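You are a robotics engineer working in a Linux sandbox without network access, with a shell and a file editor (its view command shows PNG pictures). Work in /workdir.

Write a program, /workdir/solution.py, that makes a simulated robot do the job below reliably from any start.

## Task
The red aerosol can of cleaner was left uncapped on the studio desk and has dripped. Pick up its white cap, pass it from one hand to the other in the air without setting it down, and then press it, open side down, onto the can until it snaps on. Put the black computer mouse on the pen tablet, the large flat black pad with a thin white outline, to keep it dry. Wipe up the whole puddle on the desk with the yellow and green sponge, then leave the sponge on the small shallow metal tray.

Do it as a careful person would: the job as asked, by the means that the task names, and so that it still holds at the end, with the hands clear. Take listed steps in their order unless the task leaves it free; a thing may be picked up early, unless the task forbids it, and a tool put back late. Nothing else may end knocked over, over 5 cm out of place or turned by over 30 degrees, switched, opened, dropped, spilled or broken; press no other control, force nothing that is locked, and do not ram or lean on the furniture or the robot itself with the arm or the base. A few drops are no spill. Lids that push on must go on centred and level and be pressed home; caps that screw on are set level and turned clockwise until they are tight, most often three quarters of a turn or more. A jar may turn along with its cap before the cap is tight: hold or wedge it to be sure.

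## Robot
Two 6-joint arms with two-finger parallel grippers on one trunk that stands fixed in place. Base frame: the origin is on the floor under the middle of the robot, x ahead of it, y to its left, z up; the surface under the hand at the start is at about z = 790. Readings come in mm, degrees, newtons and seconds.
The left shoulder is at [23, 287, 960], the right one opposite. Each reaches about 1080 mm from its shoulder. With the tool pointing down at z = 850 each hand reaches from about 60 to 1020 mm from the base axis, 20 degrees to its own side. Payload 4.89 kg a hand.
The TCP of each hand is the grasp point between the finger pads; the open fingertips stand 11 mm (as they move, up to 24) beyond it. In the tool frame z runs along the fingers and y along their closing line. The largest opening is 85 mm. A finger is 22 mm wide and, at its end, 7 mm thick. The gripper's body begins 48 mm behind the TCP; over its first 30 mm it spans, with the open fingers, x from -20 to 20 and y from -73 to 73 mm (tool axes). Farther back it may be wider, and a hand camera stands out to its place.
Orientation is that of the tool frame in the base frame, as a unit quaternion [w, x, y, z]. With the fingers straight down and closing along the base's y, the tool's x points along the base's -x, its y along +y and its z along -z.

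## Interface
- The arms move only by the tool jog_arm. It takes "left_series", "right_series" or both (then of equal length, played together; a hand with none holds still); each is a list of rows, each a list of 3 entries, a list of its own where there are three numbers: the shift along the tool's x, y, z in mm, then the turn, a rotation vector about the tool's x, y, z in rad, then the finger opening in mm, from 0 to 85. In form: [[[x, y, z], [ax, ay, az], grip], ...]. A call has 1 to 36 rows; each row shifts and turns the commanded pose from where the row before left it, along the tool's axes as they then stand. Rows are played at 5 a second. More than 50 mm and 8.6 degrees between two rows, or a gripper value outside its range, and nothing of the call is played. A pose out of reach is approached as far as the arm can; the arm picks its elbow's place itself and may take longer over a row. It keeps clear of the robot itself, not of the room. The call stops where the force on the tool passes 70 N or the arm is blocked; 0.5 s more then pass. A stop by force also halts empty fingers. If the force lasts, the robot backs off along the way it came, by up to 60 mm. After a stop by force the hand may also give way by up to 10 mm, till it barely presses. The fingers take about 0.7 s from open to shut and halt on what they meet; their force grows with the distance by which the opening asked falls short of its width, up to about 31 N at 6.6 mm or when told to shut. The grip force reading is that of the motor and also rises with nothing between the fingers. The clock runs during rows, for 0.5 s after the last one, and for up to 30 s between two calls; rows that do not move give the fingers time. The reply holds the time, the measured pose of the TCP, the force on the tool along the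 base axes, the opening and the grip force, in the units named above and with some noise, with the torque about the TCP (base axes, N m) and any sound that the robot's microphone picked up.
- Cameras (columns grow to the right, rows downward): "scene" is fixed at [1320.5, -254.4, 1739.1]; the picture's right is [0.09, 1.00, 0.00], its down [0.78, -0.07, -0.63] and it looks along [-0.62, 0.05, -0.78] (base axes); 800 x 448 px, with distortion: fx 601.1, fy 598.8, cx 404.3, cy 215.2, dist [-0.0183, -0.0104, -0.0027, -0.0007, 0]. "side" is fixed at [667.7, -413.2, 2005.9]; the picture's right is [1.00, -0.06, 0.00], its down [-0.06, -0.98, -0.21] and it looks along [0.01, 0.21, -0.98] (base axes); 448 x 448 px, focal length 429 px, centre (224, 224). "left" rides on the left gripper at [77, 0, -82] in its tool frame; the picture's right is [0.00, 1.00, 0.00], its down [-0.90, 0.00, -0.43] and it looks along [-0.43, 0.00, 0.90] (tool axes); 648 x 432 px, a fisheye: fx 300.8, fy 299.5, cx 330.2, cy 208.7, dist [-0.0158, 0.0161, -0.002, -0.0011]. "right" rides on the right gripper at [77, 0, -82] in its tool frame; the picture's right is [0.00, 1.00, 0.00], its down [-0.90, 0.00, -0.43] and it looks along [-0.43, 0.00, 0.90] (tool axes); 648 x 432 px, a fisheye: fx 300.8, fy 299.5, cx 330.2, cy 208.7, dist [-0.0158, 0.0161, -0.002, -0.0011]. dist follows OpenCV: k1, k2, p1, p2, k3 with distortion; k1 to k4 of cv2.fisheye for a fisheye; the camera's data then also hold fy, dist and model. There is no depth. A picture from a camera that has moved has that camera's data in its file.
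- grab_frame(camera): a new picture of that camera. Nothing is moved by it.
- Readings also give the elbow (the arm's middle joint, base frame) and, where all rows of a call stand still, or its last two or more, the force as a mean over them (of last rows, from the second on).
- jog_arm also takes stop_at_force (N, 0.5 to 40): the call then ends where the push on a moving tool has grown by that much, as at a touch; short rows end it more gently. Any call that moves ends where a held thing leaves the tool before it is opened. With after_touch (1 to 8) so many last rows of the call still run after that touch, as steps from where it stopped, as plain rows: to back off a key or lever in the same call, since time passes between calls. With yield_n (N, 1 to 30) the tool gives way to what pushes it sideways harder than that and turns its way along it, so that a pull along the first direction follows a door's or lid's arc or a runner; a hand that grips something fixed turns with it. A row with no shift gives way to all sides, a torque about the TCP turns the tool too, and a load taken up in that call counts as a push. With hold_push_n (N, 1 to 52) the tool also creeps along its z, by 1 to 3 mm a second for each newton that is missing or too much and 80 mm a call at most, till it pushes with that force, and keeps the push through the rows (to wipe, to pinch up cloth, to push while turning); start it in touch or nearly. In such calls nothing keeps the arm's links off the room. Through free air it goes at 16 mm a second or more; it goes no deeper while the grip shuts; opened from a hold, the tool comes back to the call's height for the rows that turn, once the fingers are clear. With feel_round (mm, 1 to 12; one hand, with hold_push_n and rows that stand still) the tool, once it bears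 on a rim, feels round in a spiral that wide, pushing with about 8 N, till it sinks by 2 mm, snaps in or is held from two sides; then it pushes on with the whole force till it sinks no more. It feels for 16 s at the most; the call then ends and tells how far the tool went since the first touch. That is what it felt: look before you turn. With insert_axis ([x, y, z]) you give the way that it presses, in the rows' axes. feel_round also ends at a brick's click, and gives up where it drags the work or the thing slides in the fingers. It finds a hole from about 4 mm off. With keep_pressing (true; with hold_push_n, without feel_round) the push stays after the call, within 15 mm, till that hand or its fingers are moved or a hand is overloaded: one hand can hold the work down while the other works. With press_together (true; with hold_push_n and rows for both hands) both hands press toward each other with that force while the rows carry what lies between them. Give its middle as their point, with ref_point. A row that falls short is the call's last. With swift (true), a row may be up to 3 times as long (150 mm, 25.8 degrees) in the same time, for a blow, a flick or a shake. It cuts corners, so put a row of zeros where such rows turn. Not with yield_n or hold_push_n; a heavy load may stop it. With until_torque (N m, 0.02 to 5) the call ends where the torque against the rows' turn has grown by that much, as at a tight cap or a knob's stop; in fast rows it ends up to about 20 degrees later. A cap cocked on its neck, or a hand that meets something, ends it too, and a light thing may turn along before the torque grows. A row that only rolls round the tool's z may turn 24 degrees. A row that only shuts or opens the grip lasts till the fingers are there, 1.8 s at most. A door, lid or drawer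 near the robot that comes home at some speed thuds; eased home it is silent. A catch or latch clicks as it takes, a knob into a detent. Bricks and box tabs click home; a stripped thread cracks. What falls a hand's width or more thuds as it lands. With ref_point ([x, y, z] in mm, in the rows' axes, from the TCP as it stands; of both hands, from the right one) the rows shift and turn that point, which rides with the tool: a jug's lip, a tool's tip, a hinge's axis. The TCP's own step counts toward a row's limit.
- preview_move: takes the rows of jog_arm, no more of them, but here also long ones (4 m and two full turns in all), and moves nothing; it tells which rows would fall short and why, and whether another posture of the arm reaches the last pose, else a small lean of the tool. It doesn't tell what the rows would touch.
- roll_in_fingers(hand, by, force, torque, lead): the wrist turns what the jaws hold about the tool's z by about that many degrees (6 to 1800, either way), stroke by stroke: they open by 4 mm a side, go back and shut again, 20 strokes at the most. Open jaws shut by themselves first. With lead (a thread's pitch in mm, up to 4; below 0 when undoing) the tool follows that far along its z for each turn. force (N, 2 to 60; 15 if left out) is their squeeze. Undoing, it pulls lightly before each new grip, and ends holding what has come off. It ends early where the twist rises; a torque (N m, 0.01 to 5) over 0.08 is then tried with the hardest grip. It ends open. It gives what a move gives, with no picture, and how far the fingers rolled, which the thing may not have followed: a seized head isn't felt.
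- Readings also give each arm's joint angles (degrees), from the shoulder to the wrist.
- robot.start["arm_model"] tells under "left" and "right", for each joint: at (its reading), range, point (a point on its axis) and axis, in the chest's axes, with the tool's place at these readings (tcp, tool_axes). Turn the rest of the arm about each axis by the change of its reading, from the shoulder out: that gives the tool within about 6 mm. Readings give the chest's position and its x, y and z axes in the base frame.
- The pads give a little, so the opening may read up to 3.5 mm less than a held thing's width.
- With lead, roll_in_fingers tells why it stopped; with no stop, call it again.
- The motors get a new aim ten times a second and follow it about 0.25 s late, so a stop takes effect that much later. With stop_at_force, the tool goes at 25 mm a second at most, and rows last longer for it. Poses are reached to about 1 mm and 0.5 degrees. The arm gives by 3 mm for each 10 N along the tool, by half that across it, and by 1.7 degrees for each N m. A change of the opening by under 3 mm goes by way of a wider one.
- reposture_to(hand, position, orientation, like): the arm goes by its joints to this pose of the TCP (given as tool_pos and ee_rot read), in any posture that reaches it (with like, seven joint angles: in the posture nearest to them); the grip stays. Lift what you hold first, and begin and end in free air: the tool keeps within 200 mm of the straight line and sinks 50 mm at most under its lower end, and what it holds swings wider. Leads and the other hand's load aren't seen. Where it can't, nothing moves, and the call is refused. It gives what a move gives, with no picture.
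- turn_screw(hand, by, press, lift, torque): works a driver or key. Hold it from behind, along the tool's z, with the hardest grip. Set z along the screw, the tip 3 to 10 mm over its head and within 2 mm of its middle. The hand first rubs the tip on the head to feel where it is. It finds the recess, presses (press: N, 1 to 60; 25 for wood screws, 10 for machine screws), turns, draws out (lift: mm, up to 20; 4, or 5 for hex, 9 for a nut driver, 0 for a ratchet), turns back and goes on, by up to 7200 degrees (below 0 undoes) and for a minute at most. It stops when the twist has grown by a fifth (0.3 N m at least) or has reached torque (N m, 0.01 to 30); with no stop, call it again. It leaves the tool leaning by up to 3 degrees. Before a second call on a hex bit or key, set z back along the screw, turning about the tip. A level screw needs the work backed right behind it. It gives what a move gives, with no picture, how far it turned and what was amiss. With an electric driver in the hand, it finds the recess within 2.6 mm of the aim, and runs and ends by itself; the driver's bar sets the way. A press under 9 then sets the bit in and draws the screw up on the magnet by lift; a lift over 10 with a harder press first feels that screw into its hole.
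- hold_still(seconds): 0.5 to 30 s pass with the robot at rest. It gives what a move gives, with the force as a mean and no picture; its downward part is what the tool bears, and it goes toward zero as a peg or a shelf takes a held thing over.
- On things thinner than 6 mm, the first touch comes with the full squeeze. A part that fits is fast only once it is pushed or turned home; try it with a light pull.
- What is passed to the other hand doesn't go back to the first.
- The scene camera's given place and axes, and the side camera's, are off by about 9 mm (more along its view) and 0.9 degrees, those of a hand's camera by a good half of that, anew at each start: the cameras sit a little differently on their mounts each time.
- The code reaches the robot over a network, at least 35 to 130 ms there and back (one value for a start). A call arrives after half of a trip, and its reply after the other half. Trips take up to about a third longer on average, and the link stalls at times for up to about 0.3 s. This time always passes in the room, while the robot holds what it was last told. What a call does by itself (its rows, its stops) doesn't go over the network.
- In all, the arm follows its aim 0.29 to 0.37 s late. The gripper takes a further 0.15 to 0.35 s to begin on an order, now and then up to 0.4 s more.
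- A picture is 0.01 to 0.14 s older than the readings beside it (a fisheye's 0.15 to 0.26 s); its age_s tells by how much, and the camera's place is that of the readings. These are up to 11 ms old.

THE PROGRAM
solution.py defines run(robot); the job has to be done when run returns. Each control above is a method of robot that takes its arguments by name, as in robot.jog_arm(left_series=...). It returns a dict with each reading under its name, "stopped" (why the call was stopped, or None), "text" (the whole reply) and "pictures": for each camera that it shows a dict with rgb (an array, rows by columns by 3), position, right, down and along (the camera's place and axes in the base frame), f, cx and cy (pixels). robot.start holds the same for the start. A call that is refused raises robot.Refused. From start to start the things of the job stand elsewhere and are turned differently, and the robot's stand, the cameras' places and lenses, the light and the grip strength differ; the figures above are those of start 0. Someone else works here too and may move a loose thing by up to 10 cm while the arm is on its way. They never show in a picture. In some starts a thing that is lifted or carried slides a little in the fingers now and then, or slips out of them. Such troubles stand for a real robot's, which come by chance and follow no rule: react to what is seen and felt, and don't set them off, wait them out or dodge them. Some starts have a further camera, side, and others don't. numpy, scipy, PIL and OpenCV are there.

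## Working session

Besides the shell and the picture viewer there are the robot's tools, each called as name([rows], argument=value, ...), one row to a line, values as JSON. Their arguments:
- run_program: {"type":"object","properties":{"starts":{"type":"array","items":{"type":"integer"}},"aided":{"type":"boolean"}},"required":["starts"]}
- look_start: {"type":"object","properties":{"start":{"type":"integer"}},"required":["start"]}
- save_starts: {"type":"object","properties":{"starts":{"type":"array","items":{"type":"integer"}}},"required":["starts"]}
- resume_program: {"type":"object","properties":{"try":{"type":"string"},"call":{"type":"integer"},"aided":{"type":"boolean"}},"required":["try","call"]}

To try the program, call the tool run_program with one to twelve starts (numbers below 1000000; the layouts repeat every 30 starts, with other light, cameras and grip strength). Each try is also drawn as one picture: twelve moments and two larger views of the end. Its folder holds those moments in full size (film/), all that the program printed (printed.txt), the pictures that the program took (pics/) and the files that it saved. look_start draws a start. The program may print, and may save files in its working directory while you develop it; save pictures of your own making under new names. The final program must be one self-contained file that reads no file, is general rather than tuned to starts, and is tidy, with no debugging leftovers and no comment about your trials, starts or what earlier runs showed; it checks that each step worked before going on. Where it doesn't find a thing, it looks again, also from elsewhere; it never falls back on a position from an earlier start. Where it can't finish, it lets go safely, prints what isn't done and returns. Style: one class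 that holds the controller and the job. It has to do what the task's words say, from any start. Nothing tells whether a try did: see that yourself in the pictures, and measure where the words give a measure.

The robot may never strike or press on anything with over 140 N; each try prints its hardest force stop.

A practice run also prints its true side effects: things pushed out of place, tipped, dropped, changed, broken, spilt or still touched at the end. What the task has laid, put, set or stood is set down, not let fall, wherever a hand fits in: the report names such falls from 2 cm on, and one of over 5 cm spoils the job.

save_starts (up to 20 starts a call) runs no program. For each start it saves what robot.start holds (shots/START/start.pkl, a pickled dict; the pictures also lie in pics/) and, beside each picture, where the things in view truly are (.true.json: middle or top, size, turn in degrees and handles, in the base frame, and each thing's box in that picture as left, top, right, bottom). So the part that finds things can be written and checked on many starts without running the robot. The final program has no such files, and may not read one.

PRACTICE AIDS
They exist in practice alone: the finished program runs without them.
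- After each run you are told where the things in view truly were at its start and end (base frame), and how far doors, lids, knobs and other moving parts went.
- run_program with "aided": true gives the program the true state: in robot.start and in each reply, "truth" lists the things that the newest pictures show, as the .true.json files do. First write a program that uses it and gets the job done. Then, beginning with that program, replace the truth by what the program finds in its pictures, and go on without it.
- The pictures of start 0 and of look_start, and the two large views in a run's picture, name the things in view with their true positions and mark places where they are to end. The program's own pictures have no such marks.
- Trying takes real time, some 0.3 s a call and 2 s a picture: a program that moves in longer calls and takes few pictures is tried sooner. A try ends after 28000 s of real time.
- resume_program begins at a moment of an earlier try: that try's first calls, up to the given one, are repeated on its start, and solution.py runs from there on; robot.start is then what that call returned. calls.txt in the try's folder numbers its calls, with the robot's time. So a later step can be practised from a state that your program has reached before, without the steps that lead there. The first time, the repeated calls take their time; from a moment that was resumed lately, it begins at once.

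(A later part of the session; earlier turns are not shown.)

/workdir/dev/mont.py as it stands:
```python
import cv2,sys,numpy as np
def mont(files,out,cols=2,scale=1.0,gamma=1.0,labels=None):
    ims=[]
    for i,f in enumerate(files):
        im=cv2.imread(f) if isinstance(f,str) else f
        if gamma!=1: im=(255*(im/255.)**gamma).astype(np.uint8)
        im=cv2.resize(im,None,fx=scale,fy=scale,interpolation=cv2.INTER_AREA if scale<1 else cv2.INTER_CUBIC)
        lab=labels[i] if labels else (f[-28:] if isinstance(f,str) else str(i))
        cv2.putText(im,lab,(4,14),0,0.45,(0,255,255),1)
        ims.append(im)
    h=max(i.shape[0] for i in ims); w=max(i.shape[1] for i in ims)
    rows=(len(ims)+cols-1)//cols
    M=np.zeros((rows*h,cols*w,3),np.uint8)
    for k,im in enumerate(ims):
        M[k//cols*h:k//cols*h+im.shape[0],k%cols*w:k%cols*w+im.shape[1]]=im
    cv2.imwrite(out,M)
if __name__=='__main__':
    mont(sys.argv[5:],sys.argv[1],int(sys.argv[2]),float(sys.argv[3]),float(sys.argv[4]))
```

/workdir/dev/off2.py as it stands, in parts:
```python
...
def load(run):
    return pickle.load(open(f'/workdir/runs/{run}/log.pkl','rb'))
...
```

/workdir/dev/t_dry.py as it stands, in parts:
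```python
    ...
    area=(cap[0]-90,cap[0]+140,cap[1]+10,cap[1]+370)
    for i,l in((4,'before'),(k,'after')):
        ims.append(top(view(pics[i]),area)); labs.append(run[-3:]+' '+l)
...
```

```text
truly, parts that move: clip launcher track two pan knob turns from 0 (shut) to 270 (open) degrees: 135 at the start, 135 to 135 on the way, 135 at the end; clip launcher track three pan knob turns from 0 (shut) to 270 (open) degrees: 135 at the start, 135 to 135 on the way, 135 at the end; clip launcher track one pan knob turns from 0 (shut) to 270 (open) degrees: 135 at the start, 135 to 135 on the way, 135 at the end; clip launcher track four pan knob turns from 0 (shut) to 270 (open) degrees: 135 at the start, 135 to 135 on the way, 135 at the end; clip launcher track five pan knob turns from 0 (shut) to 270 (open) degrees: 135 at the start, 135 to 135 on the way, 135 at the end; stage piano a sharp seven key turns from 0 (shut) to 3 (open) degrees: -0 at the start, -0 to -0 on the way, -0 at the end; stage piano g sharp seven key turns from 0 (shut) to 3 (open) degrees: -0 at the start, -0 to -0 on the way, -0 at the end; clip launcher track six pan knob turns from 0 (shut) to 270 (open) degrees: 135 at the start, 135 to 135 on the way, 135 at the end
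  20.3 s: the can is at [705. -81.]
  20.3 s: the tablet is at [ 751. -389.]
  20.3 s: the tray is at [ 522. -391.]
  20.3 s: the cap is at [581. -79.]
  20.3 s: the mouse is at [641. 271.]
  20.3 s: the sponge is at [736.  39.]
  77.6 s: the cap is passed from the left hand to the right
  98.6 s: the cap has snapped on
 102.9 s: done: press the cap onto the can
 154.4 s: the mouse is set down at [ 561. -113.]
 171.9 s: the mouse is now at [ 541. -191.]
 213.3 s: the mouse is set down at [ 751. -389.]
 223.3 s: done: put the mouse on the tablet
 324.5 s: done: wipe up the puddle
 345.2 s: the sponge is set down at [ 562. -112.]
 389.8 s: the sponge is set down at [ 520. -391.]
 398.9 s: done: put the sponge on the tray
The job is done.

start 168: the program ran to its end; ended at 353 s after 128 calls; force stops 0; side effects: none; picture: runs/041_start168/film.png
truly, at the start (base frame, mm): lid middle [580.0, -80.0, 816.0], turned -90.0 degrees; oven cleaner can middle [668.0, -99.0, 887.0], turned -169.0 degrees; computer mouse middle [656.0, 264.0, 811.0], turned 150.0 degrees; pen tablet middle [740.0, -390.0, 794.0], turned -87.0 degrees; bench sponge middle [706.0, 37.0, 806.0]; parts tray middle [500.0, -186.0, 797.0], turned 105.0 degrees; stage piano a sharp seven key middle [477.0, -279.0, 736.0], turned to -0.0 degrees (shut 0.0, open 3.0); stage piano g sharp seven key middle [477.0, -253.0, 736.0], turned to -0.0 degrees (shut 0.0, open 3.0); stage piano c eight key middle [450.0, -312.0, 728.0], turned to -0.0 degrees (shut 0.0, open 3.0); stage piano f sharp seven key middle [477.0, -227.0, 736.0], turned to -0.0 degrees (shut 0.0, open 3.0); stage piano b seven key middle [440.0, -291.0, 728.0], turned to -0.0 degrees (shut 0.0, open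 3.0); clip launcher track five pan knob middle [902.0, -350.0, 839.0], turned to 135.0 degrees (shut 0.0, open 270.0); clip launcher track four pan knob middle [901.0, -318.0, 839.0], turned to 135.0 degrees (shut 0.0, open 270.0); clip launcher track six pan knob middle [904.0, -382.0, 839.0], turned to 135.0 degrees (shut 0.0, open 270.0); stage piano a seven key middle [439.0, -266.0, 728.0], turned to -0.0 degrees (shut 0.0, open 3.0); clip launcher track three pan knob middle [899.0, -286.0, 839.0], turned to 135.0 degrees (shut 0.0, open 270.0)
truly, at the end (base frame, mm): lid middle [668.0, -99.0, 980.0], turned -113.0 degrees; oven cleaner can middle [668.0, -99.0, 887.0], turned -169.0 degrees; computer mouse middle [750.0, -388.0, 819.0], turned 121.0 degrees; pen tablet middle [740.0, -390.0, 794.0], turned -87.0 degrees; bench sponge middle [501.0, -183.0, 820.0]; parts tray middle [500.0, -186.0, 797.0], turned 105.0 degrees; stage piano f sharp three key middle [477.0, 434.0, 736.0], turned to -0.0 degrees (shut 0.0, open 3.0); stage piano g sharp three key middle [477.0, 408.0, 736.0], turned to -0.0 degrees (shut 0.0, open 3.0); wrist rest middle [615.0, 580.0, 798.0], turned -89.0 degrees; stage piano d sharp three key middle [477.0, 476.0, 736.0], turned to -0.0 degrees (shut 0.0, open 3.0); stage piano a sharp three key middle [477.0, 381.0, 736.0], turned to -0.0 degrees (shut 0.0, open 3.0); stage piano c sharp three key middle [477.0, 504.0, 736.0], turned to -0.0 degrees (shut 0.0, open 3.0); stage piano g three key middle [440.0, 420.0, 728.0], turned to -0.0 degrees (shut 0.0, open 3.0); stage piano f three key middle [440.0, 446.0, 728.0], turned to -0.0 degrees (shut 0.0, open 3.0); stage piano e three key middle [441.0, 465.0, 728.0],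 turned to -0.0 degrees (shut 0.0, open 3.0); stage piano a three key middle [440.0, 395.0, 728.0], turned to -0.0 degrees (shut 0.0, open 3.0)
truly, parts that move: stage piano a sharp seven key turns from 0 (shut) to 3 (open) degrees: -0 at the start, -0 to -0 on the way, -0 at the end; stage piano g sharp seven key turns from 0 (shut) to 3 (open) degrees: -0 at the start, -0 to -0 on the way, -0 at the end; stage piano c eight key turns from 0 (shut) to 3 (open) degrees: -0 at the start, -0 to -0 on the way, -0 at the end; stage piano f sharp seven key turns from 0 (shut) to 3 (open) degrees: -0 at the start, -0 to -0 on the way, -0 at the end; stage piano b seven key turns from 0 (shut) to 3 (open) degrees: -0 at the start, -0 to -0 on the way, -0 at the end; clip launcher track five pan knob turns from 0 (shut) to 270 (open) degrees: 135 at the start, 135 to 135 on the way, 135 at the end; clip launcher track four pan knob turns from 0 (shut) to 270 (open) degrees: 135 at the start, 135 to 135 on the way, 135 at the end; clip launcher track six pan knob turns from 0 (shut) to 270 (open) degrees: 135 at the start, 135 to 135 on the way, 135 at the end
  20.7 s: the can is at [668. -99.]
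  20.7 s: the tablet is at [ 750. -390.]
  20.7 s: the tray is at [ 501. -186.]
  20.7 s: the cap is at [580. -80.]
  20.7 s: the mouse is at [657. 264.]
  20.7 s: the sponge is at [707.  37.]
  80.0 s: the cap is passed from the left hand to the right
 104.5 s: the cap has snapped on
 108.5 s: done: press the cap onto the can
 189.2 s: the mouse is set down at [ 753. -388.]
 198.4 s: done: put the mouse on the tablet
 308.9 s: done: wipe up the puddle
 331.4 s: the sponge is set down at [ 502. -187.]
 348.4 s: done: put the sponge on the tray
The job is done.

start 169: the program ran to its end; ended at 429 s after 142 calls; force stops 0; side effects: none; picture: runs/041_start169/film.png
truly, at the start (base frame, mm): lid middle [580.0, -130.0, 816.0], turned -90.0 degrees; oven cleaner can middle [665.0, -114.0, 887.0], turned -43.0 degrees; computer mouse middle [523.0, 173.0, 811.0], turned -153.0 degrees; pen tablet middle [740.0, -440.0, 794.0], turned -87.0 degrees; bench sponge middle [720.0, 10.0, 806.0]; parts tray middle [551.0, -411.0, 797.0], turned -23.0 degrees; stage piano a sharp seven key middle [477.0, -329.0, 736.0], turned to -0.0 degrees (shut 0.0, open 3.0); stage piano g sharp seven key middle [477.0, -303.0, 736.0], turned to -0.0 degrees (shut 0.0, open 3.0); stage piano f sharp seven key middle [477.0, -277.0, 736.0], turned to -0.0 degrees (shut 0.0, open 3.0); stage piano c eight key middle [450.0, -362.0, 728.0], turned to -0.0 degrees (shut 0.0, open 3.0); stage piano b seven key middle [440.0, -341.0, 728.0], turned to -0.0 degrees (shut 0.0, open 3.0); stage piano c sharp five key middle [477.0, 124.0, 736.0], turned to -0.0 degrees (shut 0.0, open 3.0); stage piano d sharp five key middle [477.0, 96.0, 736.0], turned to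 -0.0 degrees (shut 0.0, open 3.0); stage piano a seven key middle [439.0, -316.0, 728.0], turned to -0.0 degrees (shut 0.0, open 3.0); stage piano a sharp four key middle [477.0, 166.0, 736.0], turned to -0.0 degrees (shut 0.0, open 3.0); stage piano g seven key middle [439.0, -290.0, 728.0], turned to -0.0 degrees (shut 0.0, open 3.0)
truly, at the end (base frame, mm): lid middle [665.0, -115.0, 980.0], turned -133.0 degrees; oven cleaner can middle [665.0, -115.0, 887.0], turned -43.0 degrees; computer mouse middle [749.0, -437.0, 819.0], turned 120.0 degrees; pen tablet middle [740.0, -440.0, 794.0], turned -87.0 degrees; bench sponge middle [550.0, -410.0, 820.0]; parts tray middle [551.0, -411.0, 797.0], turned -23.0 degrees; wrist rest middle [615.0, 530.0, 798.0], turned -89.0 degrees; stage piano d sharp three key middle [477.0, 426.0, 736.0], turned to -0.0 degrees (shut 0.0, open 3.0); stage piano c sharp three key middle [477.0, 454.0, 736.0], turned to -0.0 degrees (shut 0.0, open 3.0); stage piano f sharp three key middle [477.0, 384.0, 736.0], turned to -0.0 degrees (shut 0.0, open 3.0); stage piano a sharp two key middle [477.0, 497.0, 736.0], turned to -0.0 degrees (shut 0.0, open 3.0); stage piano g sharp three key middle [477.0, 358.0, 736.0], turned to -0.0 degrees (shut 0.0, open 3.0); stage piano d three key middle [442.0, 440.0, 728.0], turned to -0.0 degrees (shut 0.0, open 3.0); stage piano e three key middle [441.0, 415.0, 728.0], turned to -0.0 degrees (shut 0.0, open 3.0); stage piano f three key middle [440.0, 396.0, 728.0], turned to -0.0 degrees (shut 0.0, open 3.0); stage piano c three key middle [441.0, 466.0, 728.0], turned to -0.0 degrees (shut 0.0, open 3.0)
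truly, parts that move: stage piano a sharp seven key turns from 0 (shut) to 3 (open) degrees: -0 at the start, -0 to -0 on the way, -0 at the end; stage piano g sharp seven key turns from 0 (shut) to 3 (open) degrees: -0 at the start, -0 to -0 on the way, -0 at the end; stage piano f sharp seven key turns from 0 (shut) to 3 (open) degrees: -0 at the start, -0 to -0 on the way, -0 at the end; stage piano c eight key turns from 0 (shut) to 3 (open) degrees: -0 at the start, -0 to -0 on the way, -0 at the end; stage piano b seven key turns from 0 (shut) to 3 (open) degrees: -0 at the start, -0 to -0 on the way, -0 at the end; stage piano c sharp five key turns from 0 (shut) to 3 (open) degrees: -0 at the start, -0 to -0 on the way, -0 at the end; stage piano d sharp five key turns from 0 (shut) to 3 (open) degrees: -0 at the start, -0 to -0 on the way, -0 at the end; stage piano a seven key turns from 0 (shut) to 3 (open) degrees: -0 at the start, -0 to -0 on the way, -0 at the end
  21.7 s: the can is at [ 665. -113.]
  21.7 s: the tablet is at [ 750. -439.]
  21.7 s: the tray is at [ 551. -410.]
  21.7 s: the cap is at [ 580. -129.]
  21.7 s: the mouse is at [523. 173.]
  21.7 s: the sponge is at [720.  11.]
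  82.7 s: the cap is passed from the left hand to the right
 104.0 s: the cap has snapped on
 108.5 s: done: press the cap onto the can
 162.9 s: the mouse has shifted in the fingers or touched something
 165.8 s: the mouse is set down at [545. -87.]
 170.0 s: the mouse is now at [544. -66.]
 191.8 s: the mouse has shifted in the fingers or touched something
 194.8 s: the mouse is set down at [ 575. -208.]
 230.3 s: the mouse has shifted in the fingers or touched something
 233.7 s: the mouse is set down at [ 750. -437.]
 242.9 s: done: put the mouse on the tablet
 389.0 s: done: wipe up the puddle
 414.2 s: the sponge is set down at [ 550. -410.]
 424.6 s: done: put the sponge on the tray
The job is done.

start 170: the program ran to its end; ended at 358 s after 130 calls; force stops 0; side effects: none; picture: runs/041_start170/film.png
truly, at the start (base frame, mm): lid middle [630.0, -130.0, 816.0], turned -90.0 degrees; oven cleaner can middle [760.0, -104.0, 887.0], turned 65.0 degrees; computer mouse middle [751.0, 198.0, 811.0], turned 109.0 degrees; pen tablet middle [700.0, -612.0, 794.0], turned -99.0 degrees; bench sponge middle [790.0, 41.0, 806.0]; parts tray middle [708.0, -257.0, 797.0], turned -93.0 degrees; stage piano d sharp five key middle [527.0, 96.0, 736.0], turned to -0.0 degrees (shut 0.0, open 3.0); stage piano f sharp five key middle [527.0, 54.0, 736.0], turned to -0.0 degrees (shut 0.0, open 3.0); stage piano c sharp five key middle [527.0, 124.0, 736.0], turned to -0.0 degrees (shut 0.0, open 3.0); stage piano g sharp five key middle [527.0, 28.0, 736.0], turned to -0.0 degrees (shut 0.0, open 3.0); stage piano e five key middle [491.0, 84.0, 728.0], turned to -0.0 degrees (shut 0.0, open 3.0); stage piano f five key middle [490.0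, 65.0, 728.0], turned to -0.0 degrees (shut 0.0, open 3.0); stage piano d five key middle [492.0, 110.0, 728.0], turned to -0.0 degrees (shut 0.0, open 3.0); stage piano g five key middle [489.0, 40.0, 728.0], turned to -0.0 degrees (shut 0.0, open 3.0); stage piano c five key middle [491.0, 136.0, 728.0], turned to -0.0 degrees (shut 0.0, open 3.0); stage piano a sharp seven key middle [527.0, -329.0, 736.0], turned to -0.0 degrees (shut 0.0, open 3.0)
truly, at the end (base frame, mm): lid middle [759.0, -104.0, 980.0], turned -85.0 degrees; oven cleaner can middle [759.0, -104.0, 887.0], turned 65.0 degrees; computer mouse middle [711.0, -613.0, 819.0], turned 119.0 degrees; pen tablet middle [700.0, -612.0, 794.0], turned -99.0 degrees; bench sponge middle [708.0, -258.0, 820.0]; parts tray middle [708.0, -257.0, 797.0], turned -93.0 degrees; stage piano d sharp three key middle [527.0, 427.0, 736.0], turned to -0.0 degrees (shut 0.0, open 3.0); stage piano c sharp three key middle [527.0, 454.0, 736.0], turned to -0.0 degrees (shut 0.0, open 3.0); stage piano d three key middle [492.0, 441.0, 728.0], turned to -0.0 degrees (shut 0.0, open 3.0); stage piano e three key middle [491.0, 415.0, 728.0], turned to -0.0 degrees (shut 0.0, open 3.0); wrist rest middle [665.0, 530.0, 798.0], turned -89.0 degrees; stage piano f sharp three key middle [527.0, 384.0, 736.0], turned to -0.0 degrees (shut 0.0, open 3.0); stage piano c three key middle [491.0, 466.0, 728.0], turned to -0.0 degrees (shut 0.0, open 3.0); stage piano f three key middle [490.0, 396.0, 728.0], turned to -0.0 degrees (shut 0.0, open 3.0); stage piano a sharp two key middle [527.0, 497.0, 736.0], turned to -0.0 degrees (shut 0.0, open 3.0); stage piano b two key middle [490.0, 485.0, 728.0], turned to -0.0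 degrees (shut 0.0, open 3.0)
truly, parts that move: stage piano d sharp five key turns from 0 (shut) to 3 (open) degrees: -0 at the start, -0 to -0 on the way, -0 at the end; stage piano f sharp five key turns from 0 (shut) to 3 (open) degrees: -0 at the start, -0 to -0 on the way, -0 at the end; stage piano c sharp five key turns from 0 (shut) to 3 (open) degrees: -0 at the start, -0 to -0 on the way, -0 at the end; stage piano g sharp five key turns from 0 (shut) to 3 (open) degrees: -0 at the start, -0 to -0 on the way, -0 at the end; stage piano e five key turns from 0 (shut) to 3 (open) degrees: -0 at the start, -0 to -0 on the way, -0 at the end; stage piano f five key turns from 0 (shut) to 3 (open) degrees: -0 at the start, -0 to -0 on the way, -0 at the end; stage piano d five key turns from 0 (shut) to 3 (open) degrees: -0 at the start, -0 to -0 on the way, -0 at the end; stage piano g five key turns from 0 (shut) to 3 (open) degrees: -0 at the start, -0 to -0 on the way, -0 at the end
  20.5 s: the can is at [ 760. -104.]
  20.5 s: the tablet is at [ 709. -614.]
  20.5 s: the tray is at [ 707. -256.]
  20.5 s: the cap is at [ 630. -130.]
  20.5 s: the mouse is at [751. 198.]
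  20.5 s: the sponge is at [790.  41.]
  79.8 s: the cap is passed from the left hand to the right
  98.4 s: the cap has snapped on
 102.7 s: done: press the cap onto the can
 183.5 s: the mouse is set down at [ 710. -614.]
 191.8 s: done: put the mouse on the tablet
 234.3 s: the sponge is drawn into the open
 322.7 s: done: wipe up the puddle
 345.2 s: the sponge is set down at [ 708. -258.]
 351.3 s: done: put the sponge on the tray
The job is done.

start 171: the program ran to its end; ended at 415 s after 146 calls; force stops 0; side effects: none; picture: runs/041_start171/film.png
truly, at the start (base frame, mm): lid middle [580.0, -80.0, 816.0], turned -90.0 degrees; oven cleaner can middle [726.0, -61.0, 887.0], turned 105.0 degrees; computer mouse middle [698.0, 243.0, 811.0], turned 33.0 degrees; pen tablet middle [740.0, -390.0, 794.0], turned -87.0 degrees; bench sponge middle [741.0, 88.0, 806.0]; parts tray middle [541.0, -286.0, 797.0], turned 54.0 degrees
truly, at the end (base frame, mm): lid middle [726.0, -61.0, 980.0], turned -82.0 degrees; oven cleaner can middle [726.0, -61.0, 887.0], turned 105.0 degrees; computer mouse middle [751.0, -391.0, 819.0], turned -60.0 degrees; pen tablet middle [740.0, -390.0, 794.0], turned -87.0 degrees; bench sponge middle [541.0, -286.0, 820.0]; parts tray middle [541.0, -286.0, 797.0], turned 54.0 degrees; stage piano f sharp three key middle [477.0, 434.0, 736.0], turned to -0.0 degrees (shut 0.0, open 3.0); stage piano g sharp three key middle [477.0, 408.0, 736.0], turned to -0.0 degrees (shut 0.0, open 3.0); wrist rest middle [615.0, 580.0, 798.0], turned -89.0 degrees; stage piano d sharp three key middle [477.0, 476.0, 736.0], turned to -0.0 degrees (shut 0.0, open 3.0); stage piano a sharp three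 key middle [477.0, 381.0, 736.0], turned to -0.0 degrees (shut 0.0, open 3.0); stage piano c sharp three key middle [477.0, 504.0, 736.0], turned to -0.0 degrees (shut 0.0, open 3.0); stage piano g three key middle [440.0, 420.0, 728.0], turned to -0.0 degrees (shut 0.0, open 3.0); stage piano f three key middle [440.0, 446.0, 728.0], turned to -0.0 degrees (shut 0.0, open 3.0); stage piano e three key middle [441.0, 465.0, 728.0], turned to -0.0 degrees (shut 0.0, open 3.0); stage piano a three key middle [440.0, 395.0, 728.0], turned to -0.0 degrees (shut 0.0, open 3.0)
truly, parts that move: clip launcher track one pan knob turns from 0 (shut) to 270 (open) degrees: 135 at the start, 135 to 135 on the way, 135 at the end; clip launcher track two pan knob turns from 0 (shut) to 270 (open) degrees: 135 at the start, 135 to 135 on the way, 135 at the end; clip launcher track three pan knob turns from 0 (shut) to 270 (open) degrees: 135 at the start, 135 to 135 on the way, 135 at the end; clip launcher track four pan knob turns from 0 (shut) to 270 (open) degrees: 135 at the start, 135 to 135 on the way, 135 at the end; workstation c seven key turns from 0 (shut) to 3 (open) degrees: -0 at the start, -0 to -0 on the way, -0 at the end; workstation b six key turns from 0 (shut) to 3 (open) degrees: -0 at the start, -0 to -0 on the way, -0 at the end; clip launcher track five pan knob turns from 0 (shut) to 270 (open) degrees: 135 at the start, 135 to 135 on the way, 135 at the end; workstation a six key turns from 0 (shut) to 3 (open) degrees: -0 at the start, -0 to -0 on the way, -0 at the end
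  21.6 s: the can is at [727. -62.]
  21.6 s: the tablet is at [ 750. -391.]
  21.6 s: the tray is at [ 541. -288.]
  21.6 s: the cap is at [581. -81.]
  21.6 s: the mouse is at [699. 242.]
  21.6 s: the sponge is at [742.  87.]
  77.4 s: the cap is passed from the left hand to the right
 101.9 s: the cap has snapped on
 106.3 s: done: press the cap onto the can
 162.0 s: the mouse is set down at [ 562. -109.]
 208.0 s: the tablet is now at [ 754. -467.]
 217.6 s: the tablet is now at [ 750. -391.]
 232.2 s: the mouse is set down at [ 751. -391.]
 241.3 s: done: put the mouse on the tablet
 282.2 s: the sponge is drawn into the open
 366.8 s: done: wipe up the puddle
 391.8 s: the sponge is set down at [ 541. -286.]
 409.7 s: done: put the sponge on the tray
The job is done.
```

```bash
cd /workdir; sed -i "s/((4,'before'),(k,'after'))/((6,'before'),(k,'after'))/" dev/t_dry.py; python3 dev/t_dry.py $(cd runs; ls -d 041_*); cp dev/m1.png dev/m2.png; python3 dev/t_after.py $(cd runs; ls -d 041_*); cp dev/m1.png dev/m3.png; python3 dev/t_seq2.py 041_start169 140 430
```

```text
(no output)
```

View /workdir/dev/m2.png

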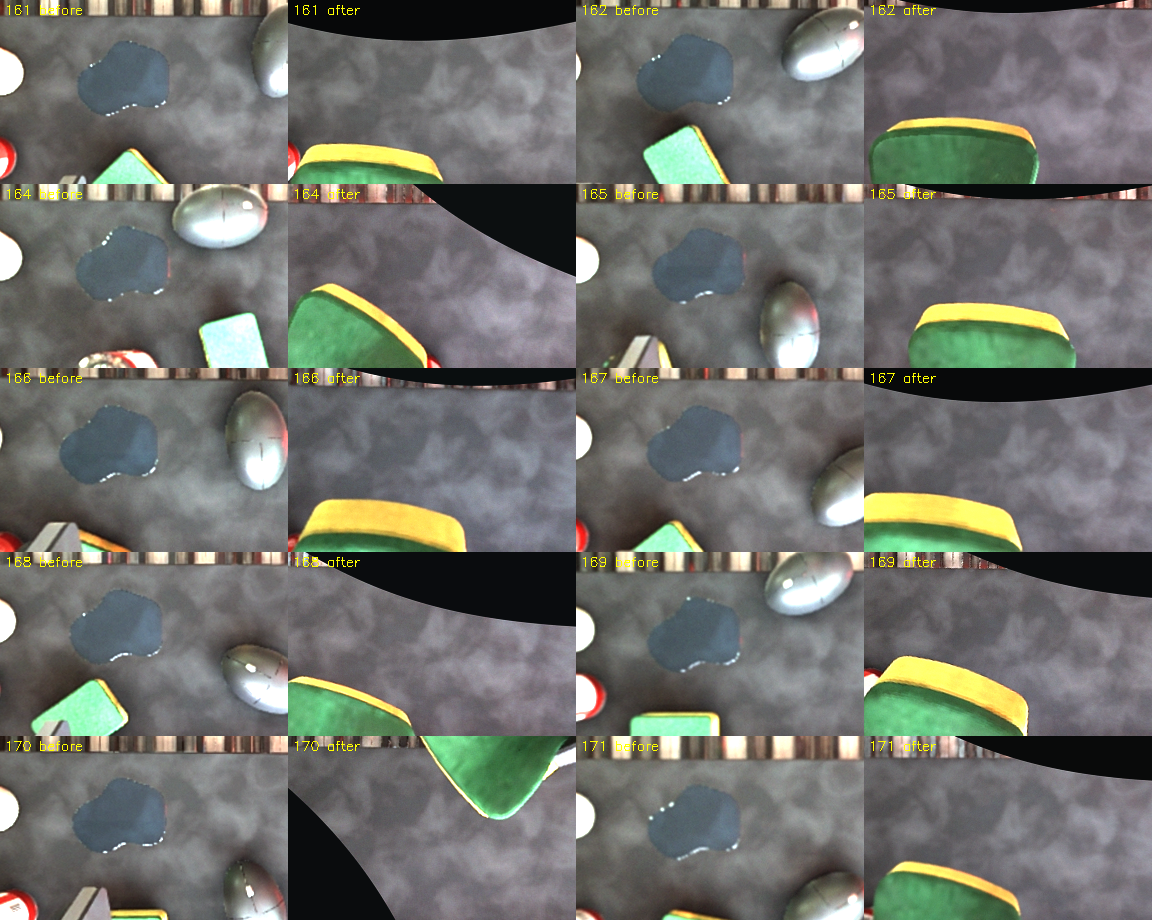

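View /workdir/dev/m3.png

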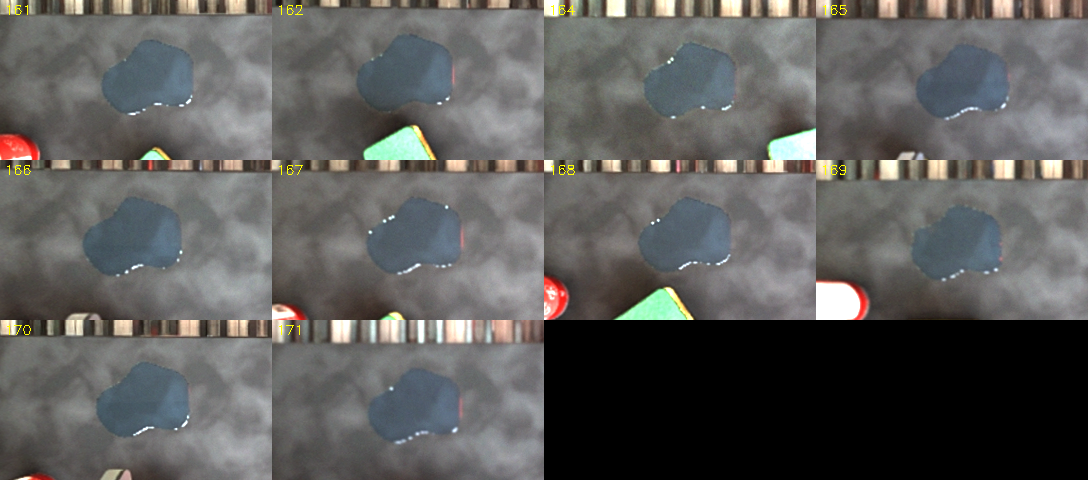

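View /workdir/dev/m1.png

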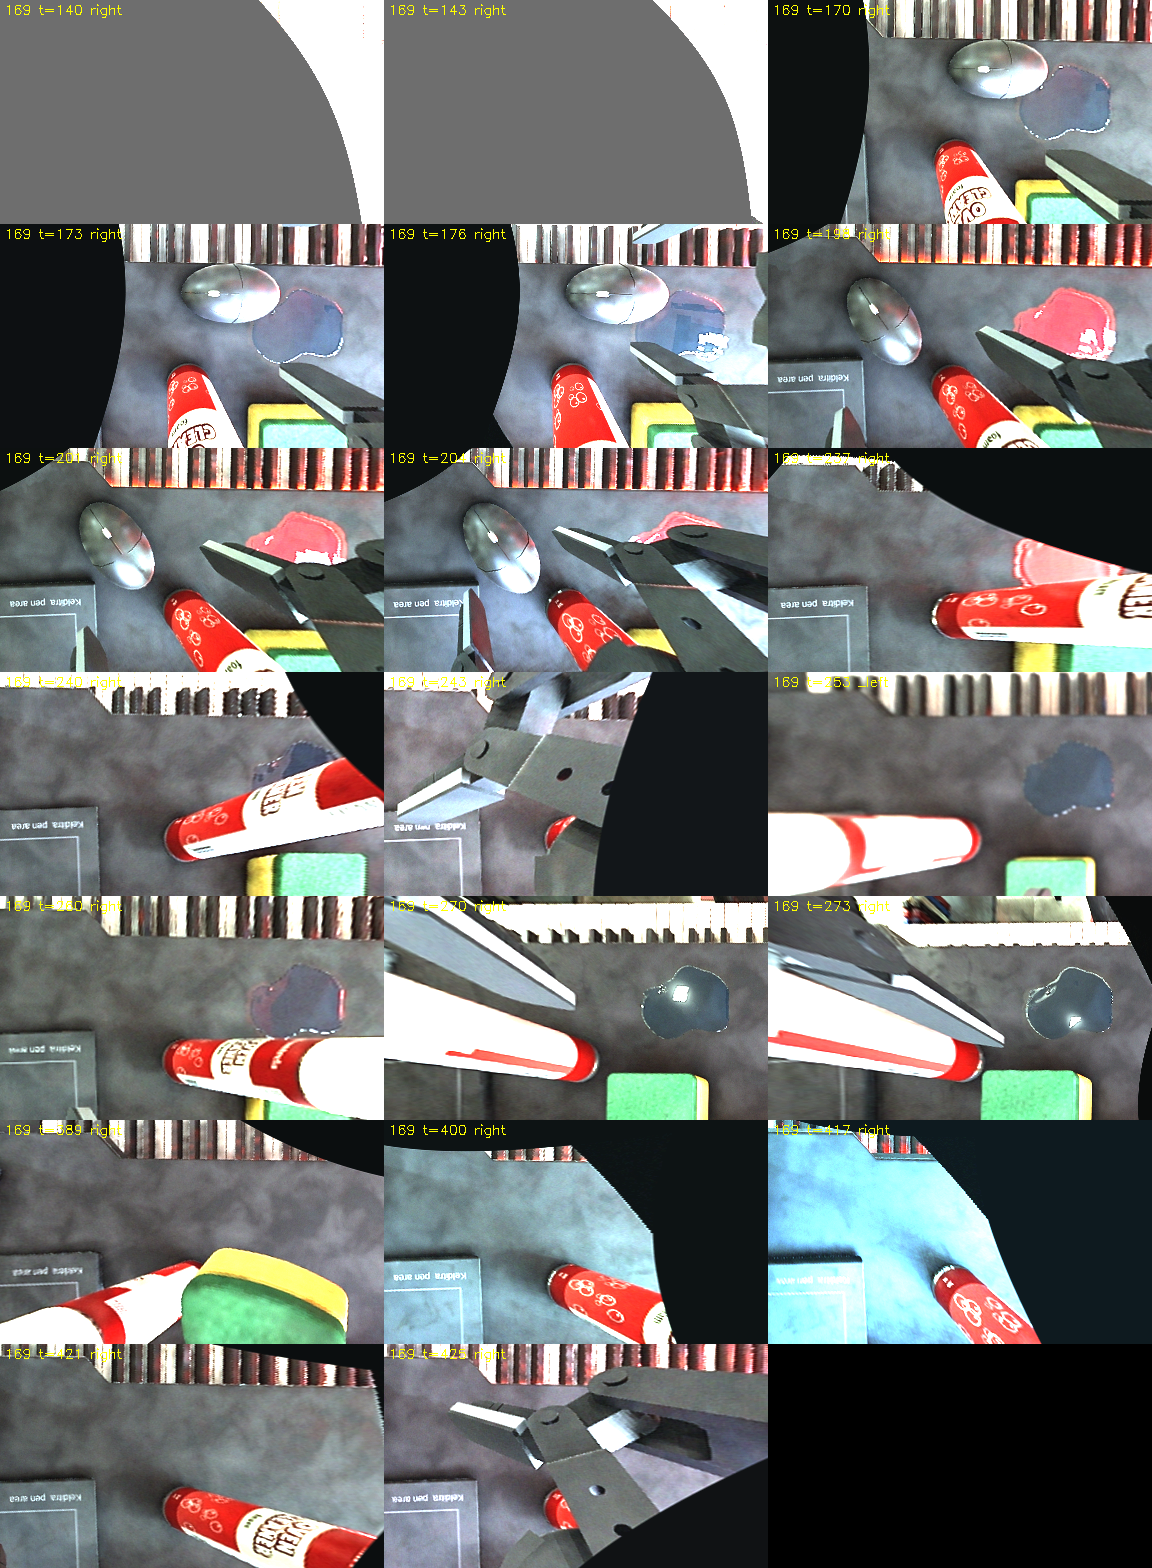

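```bash
cd /workdir; md5sum solution.py runs/040_start151/solution.py runs/041_start171/solution.py; python3 - <<'EOF'
import glob,json,os,sys
sys.path.insert(0,'dev')
import numpy as np, cv2
from mont import mont
ims=[];labs=[]
for run,t0,t1 in (('041_start167',155,173),('040_start157',125,142)):
    d=f'runs/{run}/'
    pics=sorted([f for f in glob.glob(d+'pics/*.png') if not os.path.basename(f).startswith('000')],key=lambda f:int(os.path.basename(f).split('_')[0]))
    lines=open(d+'calls.txt').read().splitlines()
    ts=[float(l.split()[1]) for l in lines if 'grab_frame' in l]
    for l in lines:
        try: t=float(l.split()[1])
        except: continue
        if t0<t<t1: print(run,l[:130])
    for f,t in zip(pics,ts):
        if t0<t<t1:
            c=json.load(open(f[:-4]+'.json')); print(run,t,f[-12:],np.round(c['position']))
            ims.append(cv2.imread(f)); labs.append(f'{run[-3:]} t={t:.0f} {f[-9:-4]}')
mont(ims,'dev/m1.png',3,0.6,1.0,labs)
EOF
grep -n -i -E "open\(|pickle|import os|truth|start [0-9]|trial|debug|TODO" solution.py
```

```text
730ec1b746306d2f183ff99baab24b7d  solution.py
730ec1b746306d2f183ff99baab24b7d  runs/040_start151/solution.py
730ec1b746306d2f183ff99baab24b7d  runs/041_start171/solution.py
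041_start167 68 157.2 s jog_arm
041_start167 69 157.3 s grab_frame
041_start167 70 164.2 s jog_arm
041_start167 71 169.6 s jog_arm
041_start167 72 169.7 s grab_frame
041_start167 73 171.9 s jog_arm
041_start167 74 172.0 s grab_frame
041_start167 157.3 088_left.png [522. -46. 988.]
041_start167 169.7 92_right.png [ 599. -180.  986.]
041_start167 172.0 94_right.png [ 602. -180.  932.]
040_start157 51 127.1 s jog_arm
040_start157 52 127.2 s grab_frame
040_start157 53 138.5 s jog_arm
040_start157 54 138.6 s grab_frame
040_start157 55 140.9 s jog_arm
040_start157 56 141.0 s grab_frame
040_start157 127.2 68_right.png [ 646. -400. 1186.]
040_start157 138.6 71_right.png [584. 210. 986.]
040_start157 141.0 73_right.png [588. 210. 930.]
687:            trials = np.concatenate([best, best[self.random.integers(len(best), size=90)]
689:            paths = line + bends @ trials
693:            best = trials[np.argsort(np.sum((rates[:, 1:] + rates[:, :-1]) * (steps + 5) + steps ** 2 / 10, 1))[:5]]
```

View /workdir/dev/m1.png

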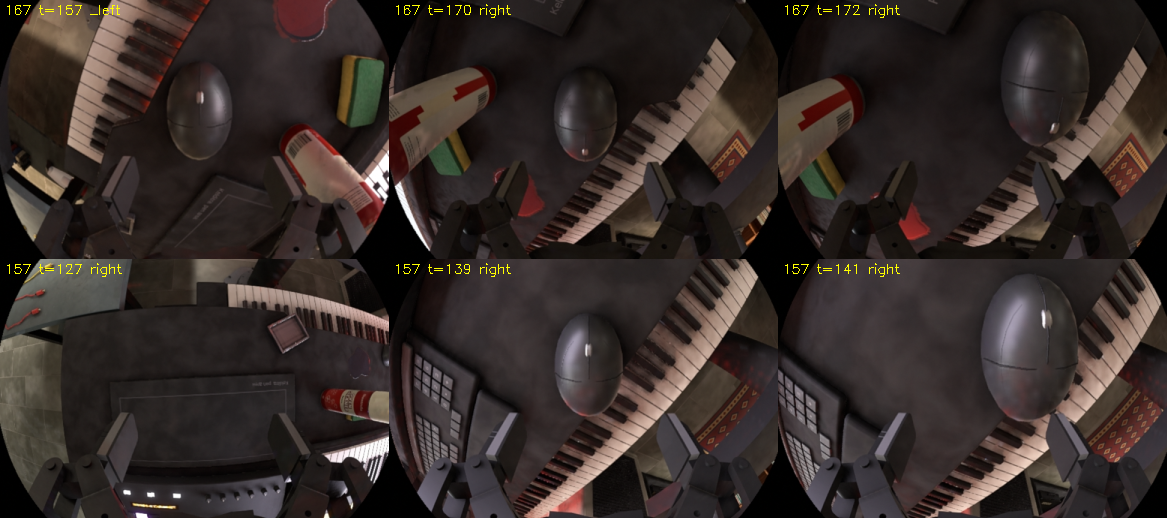

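View /workdir/runs/041_start169/film.png

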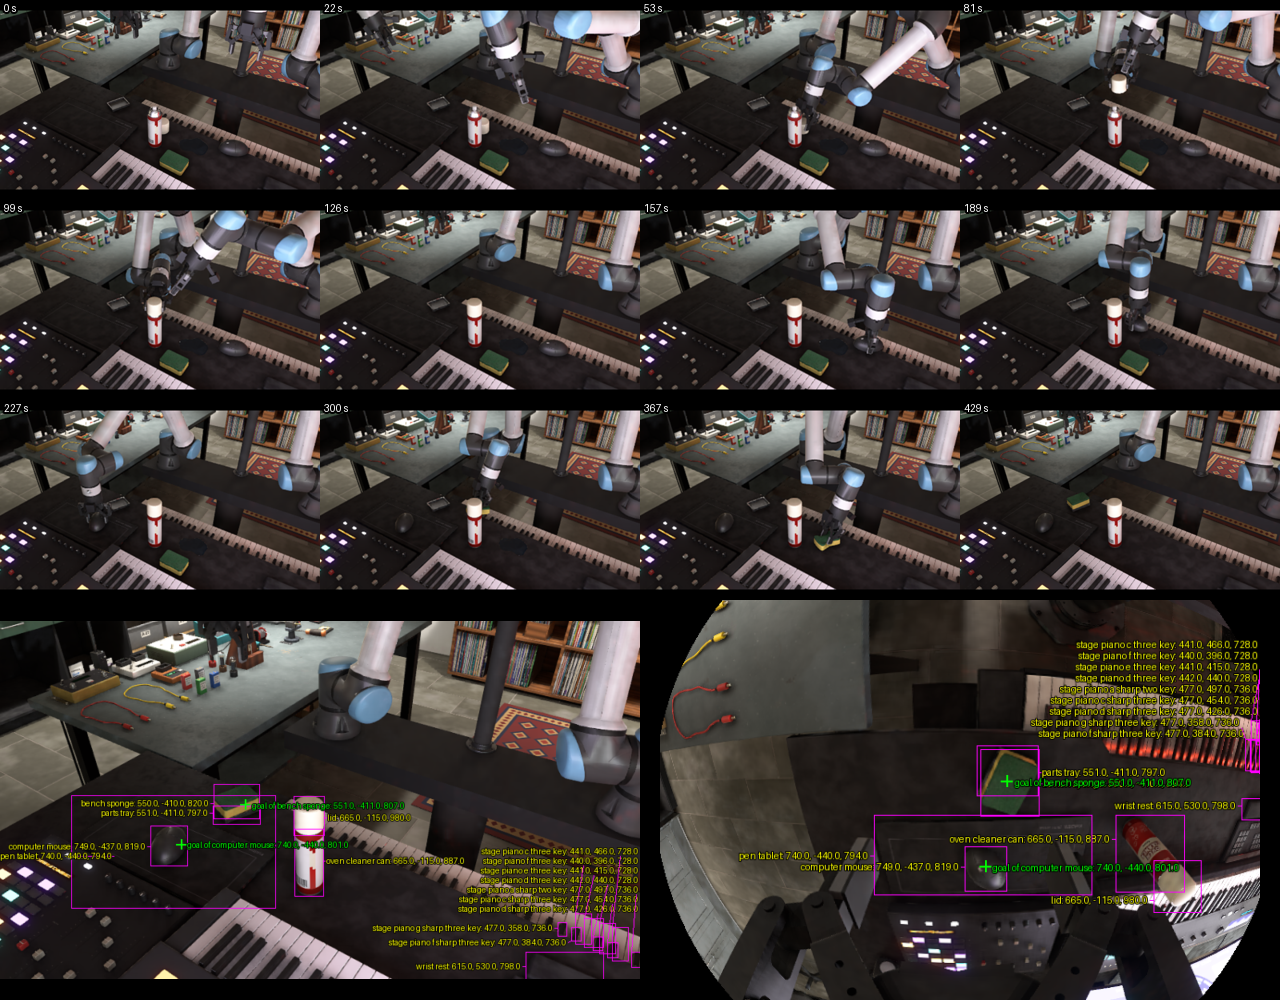

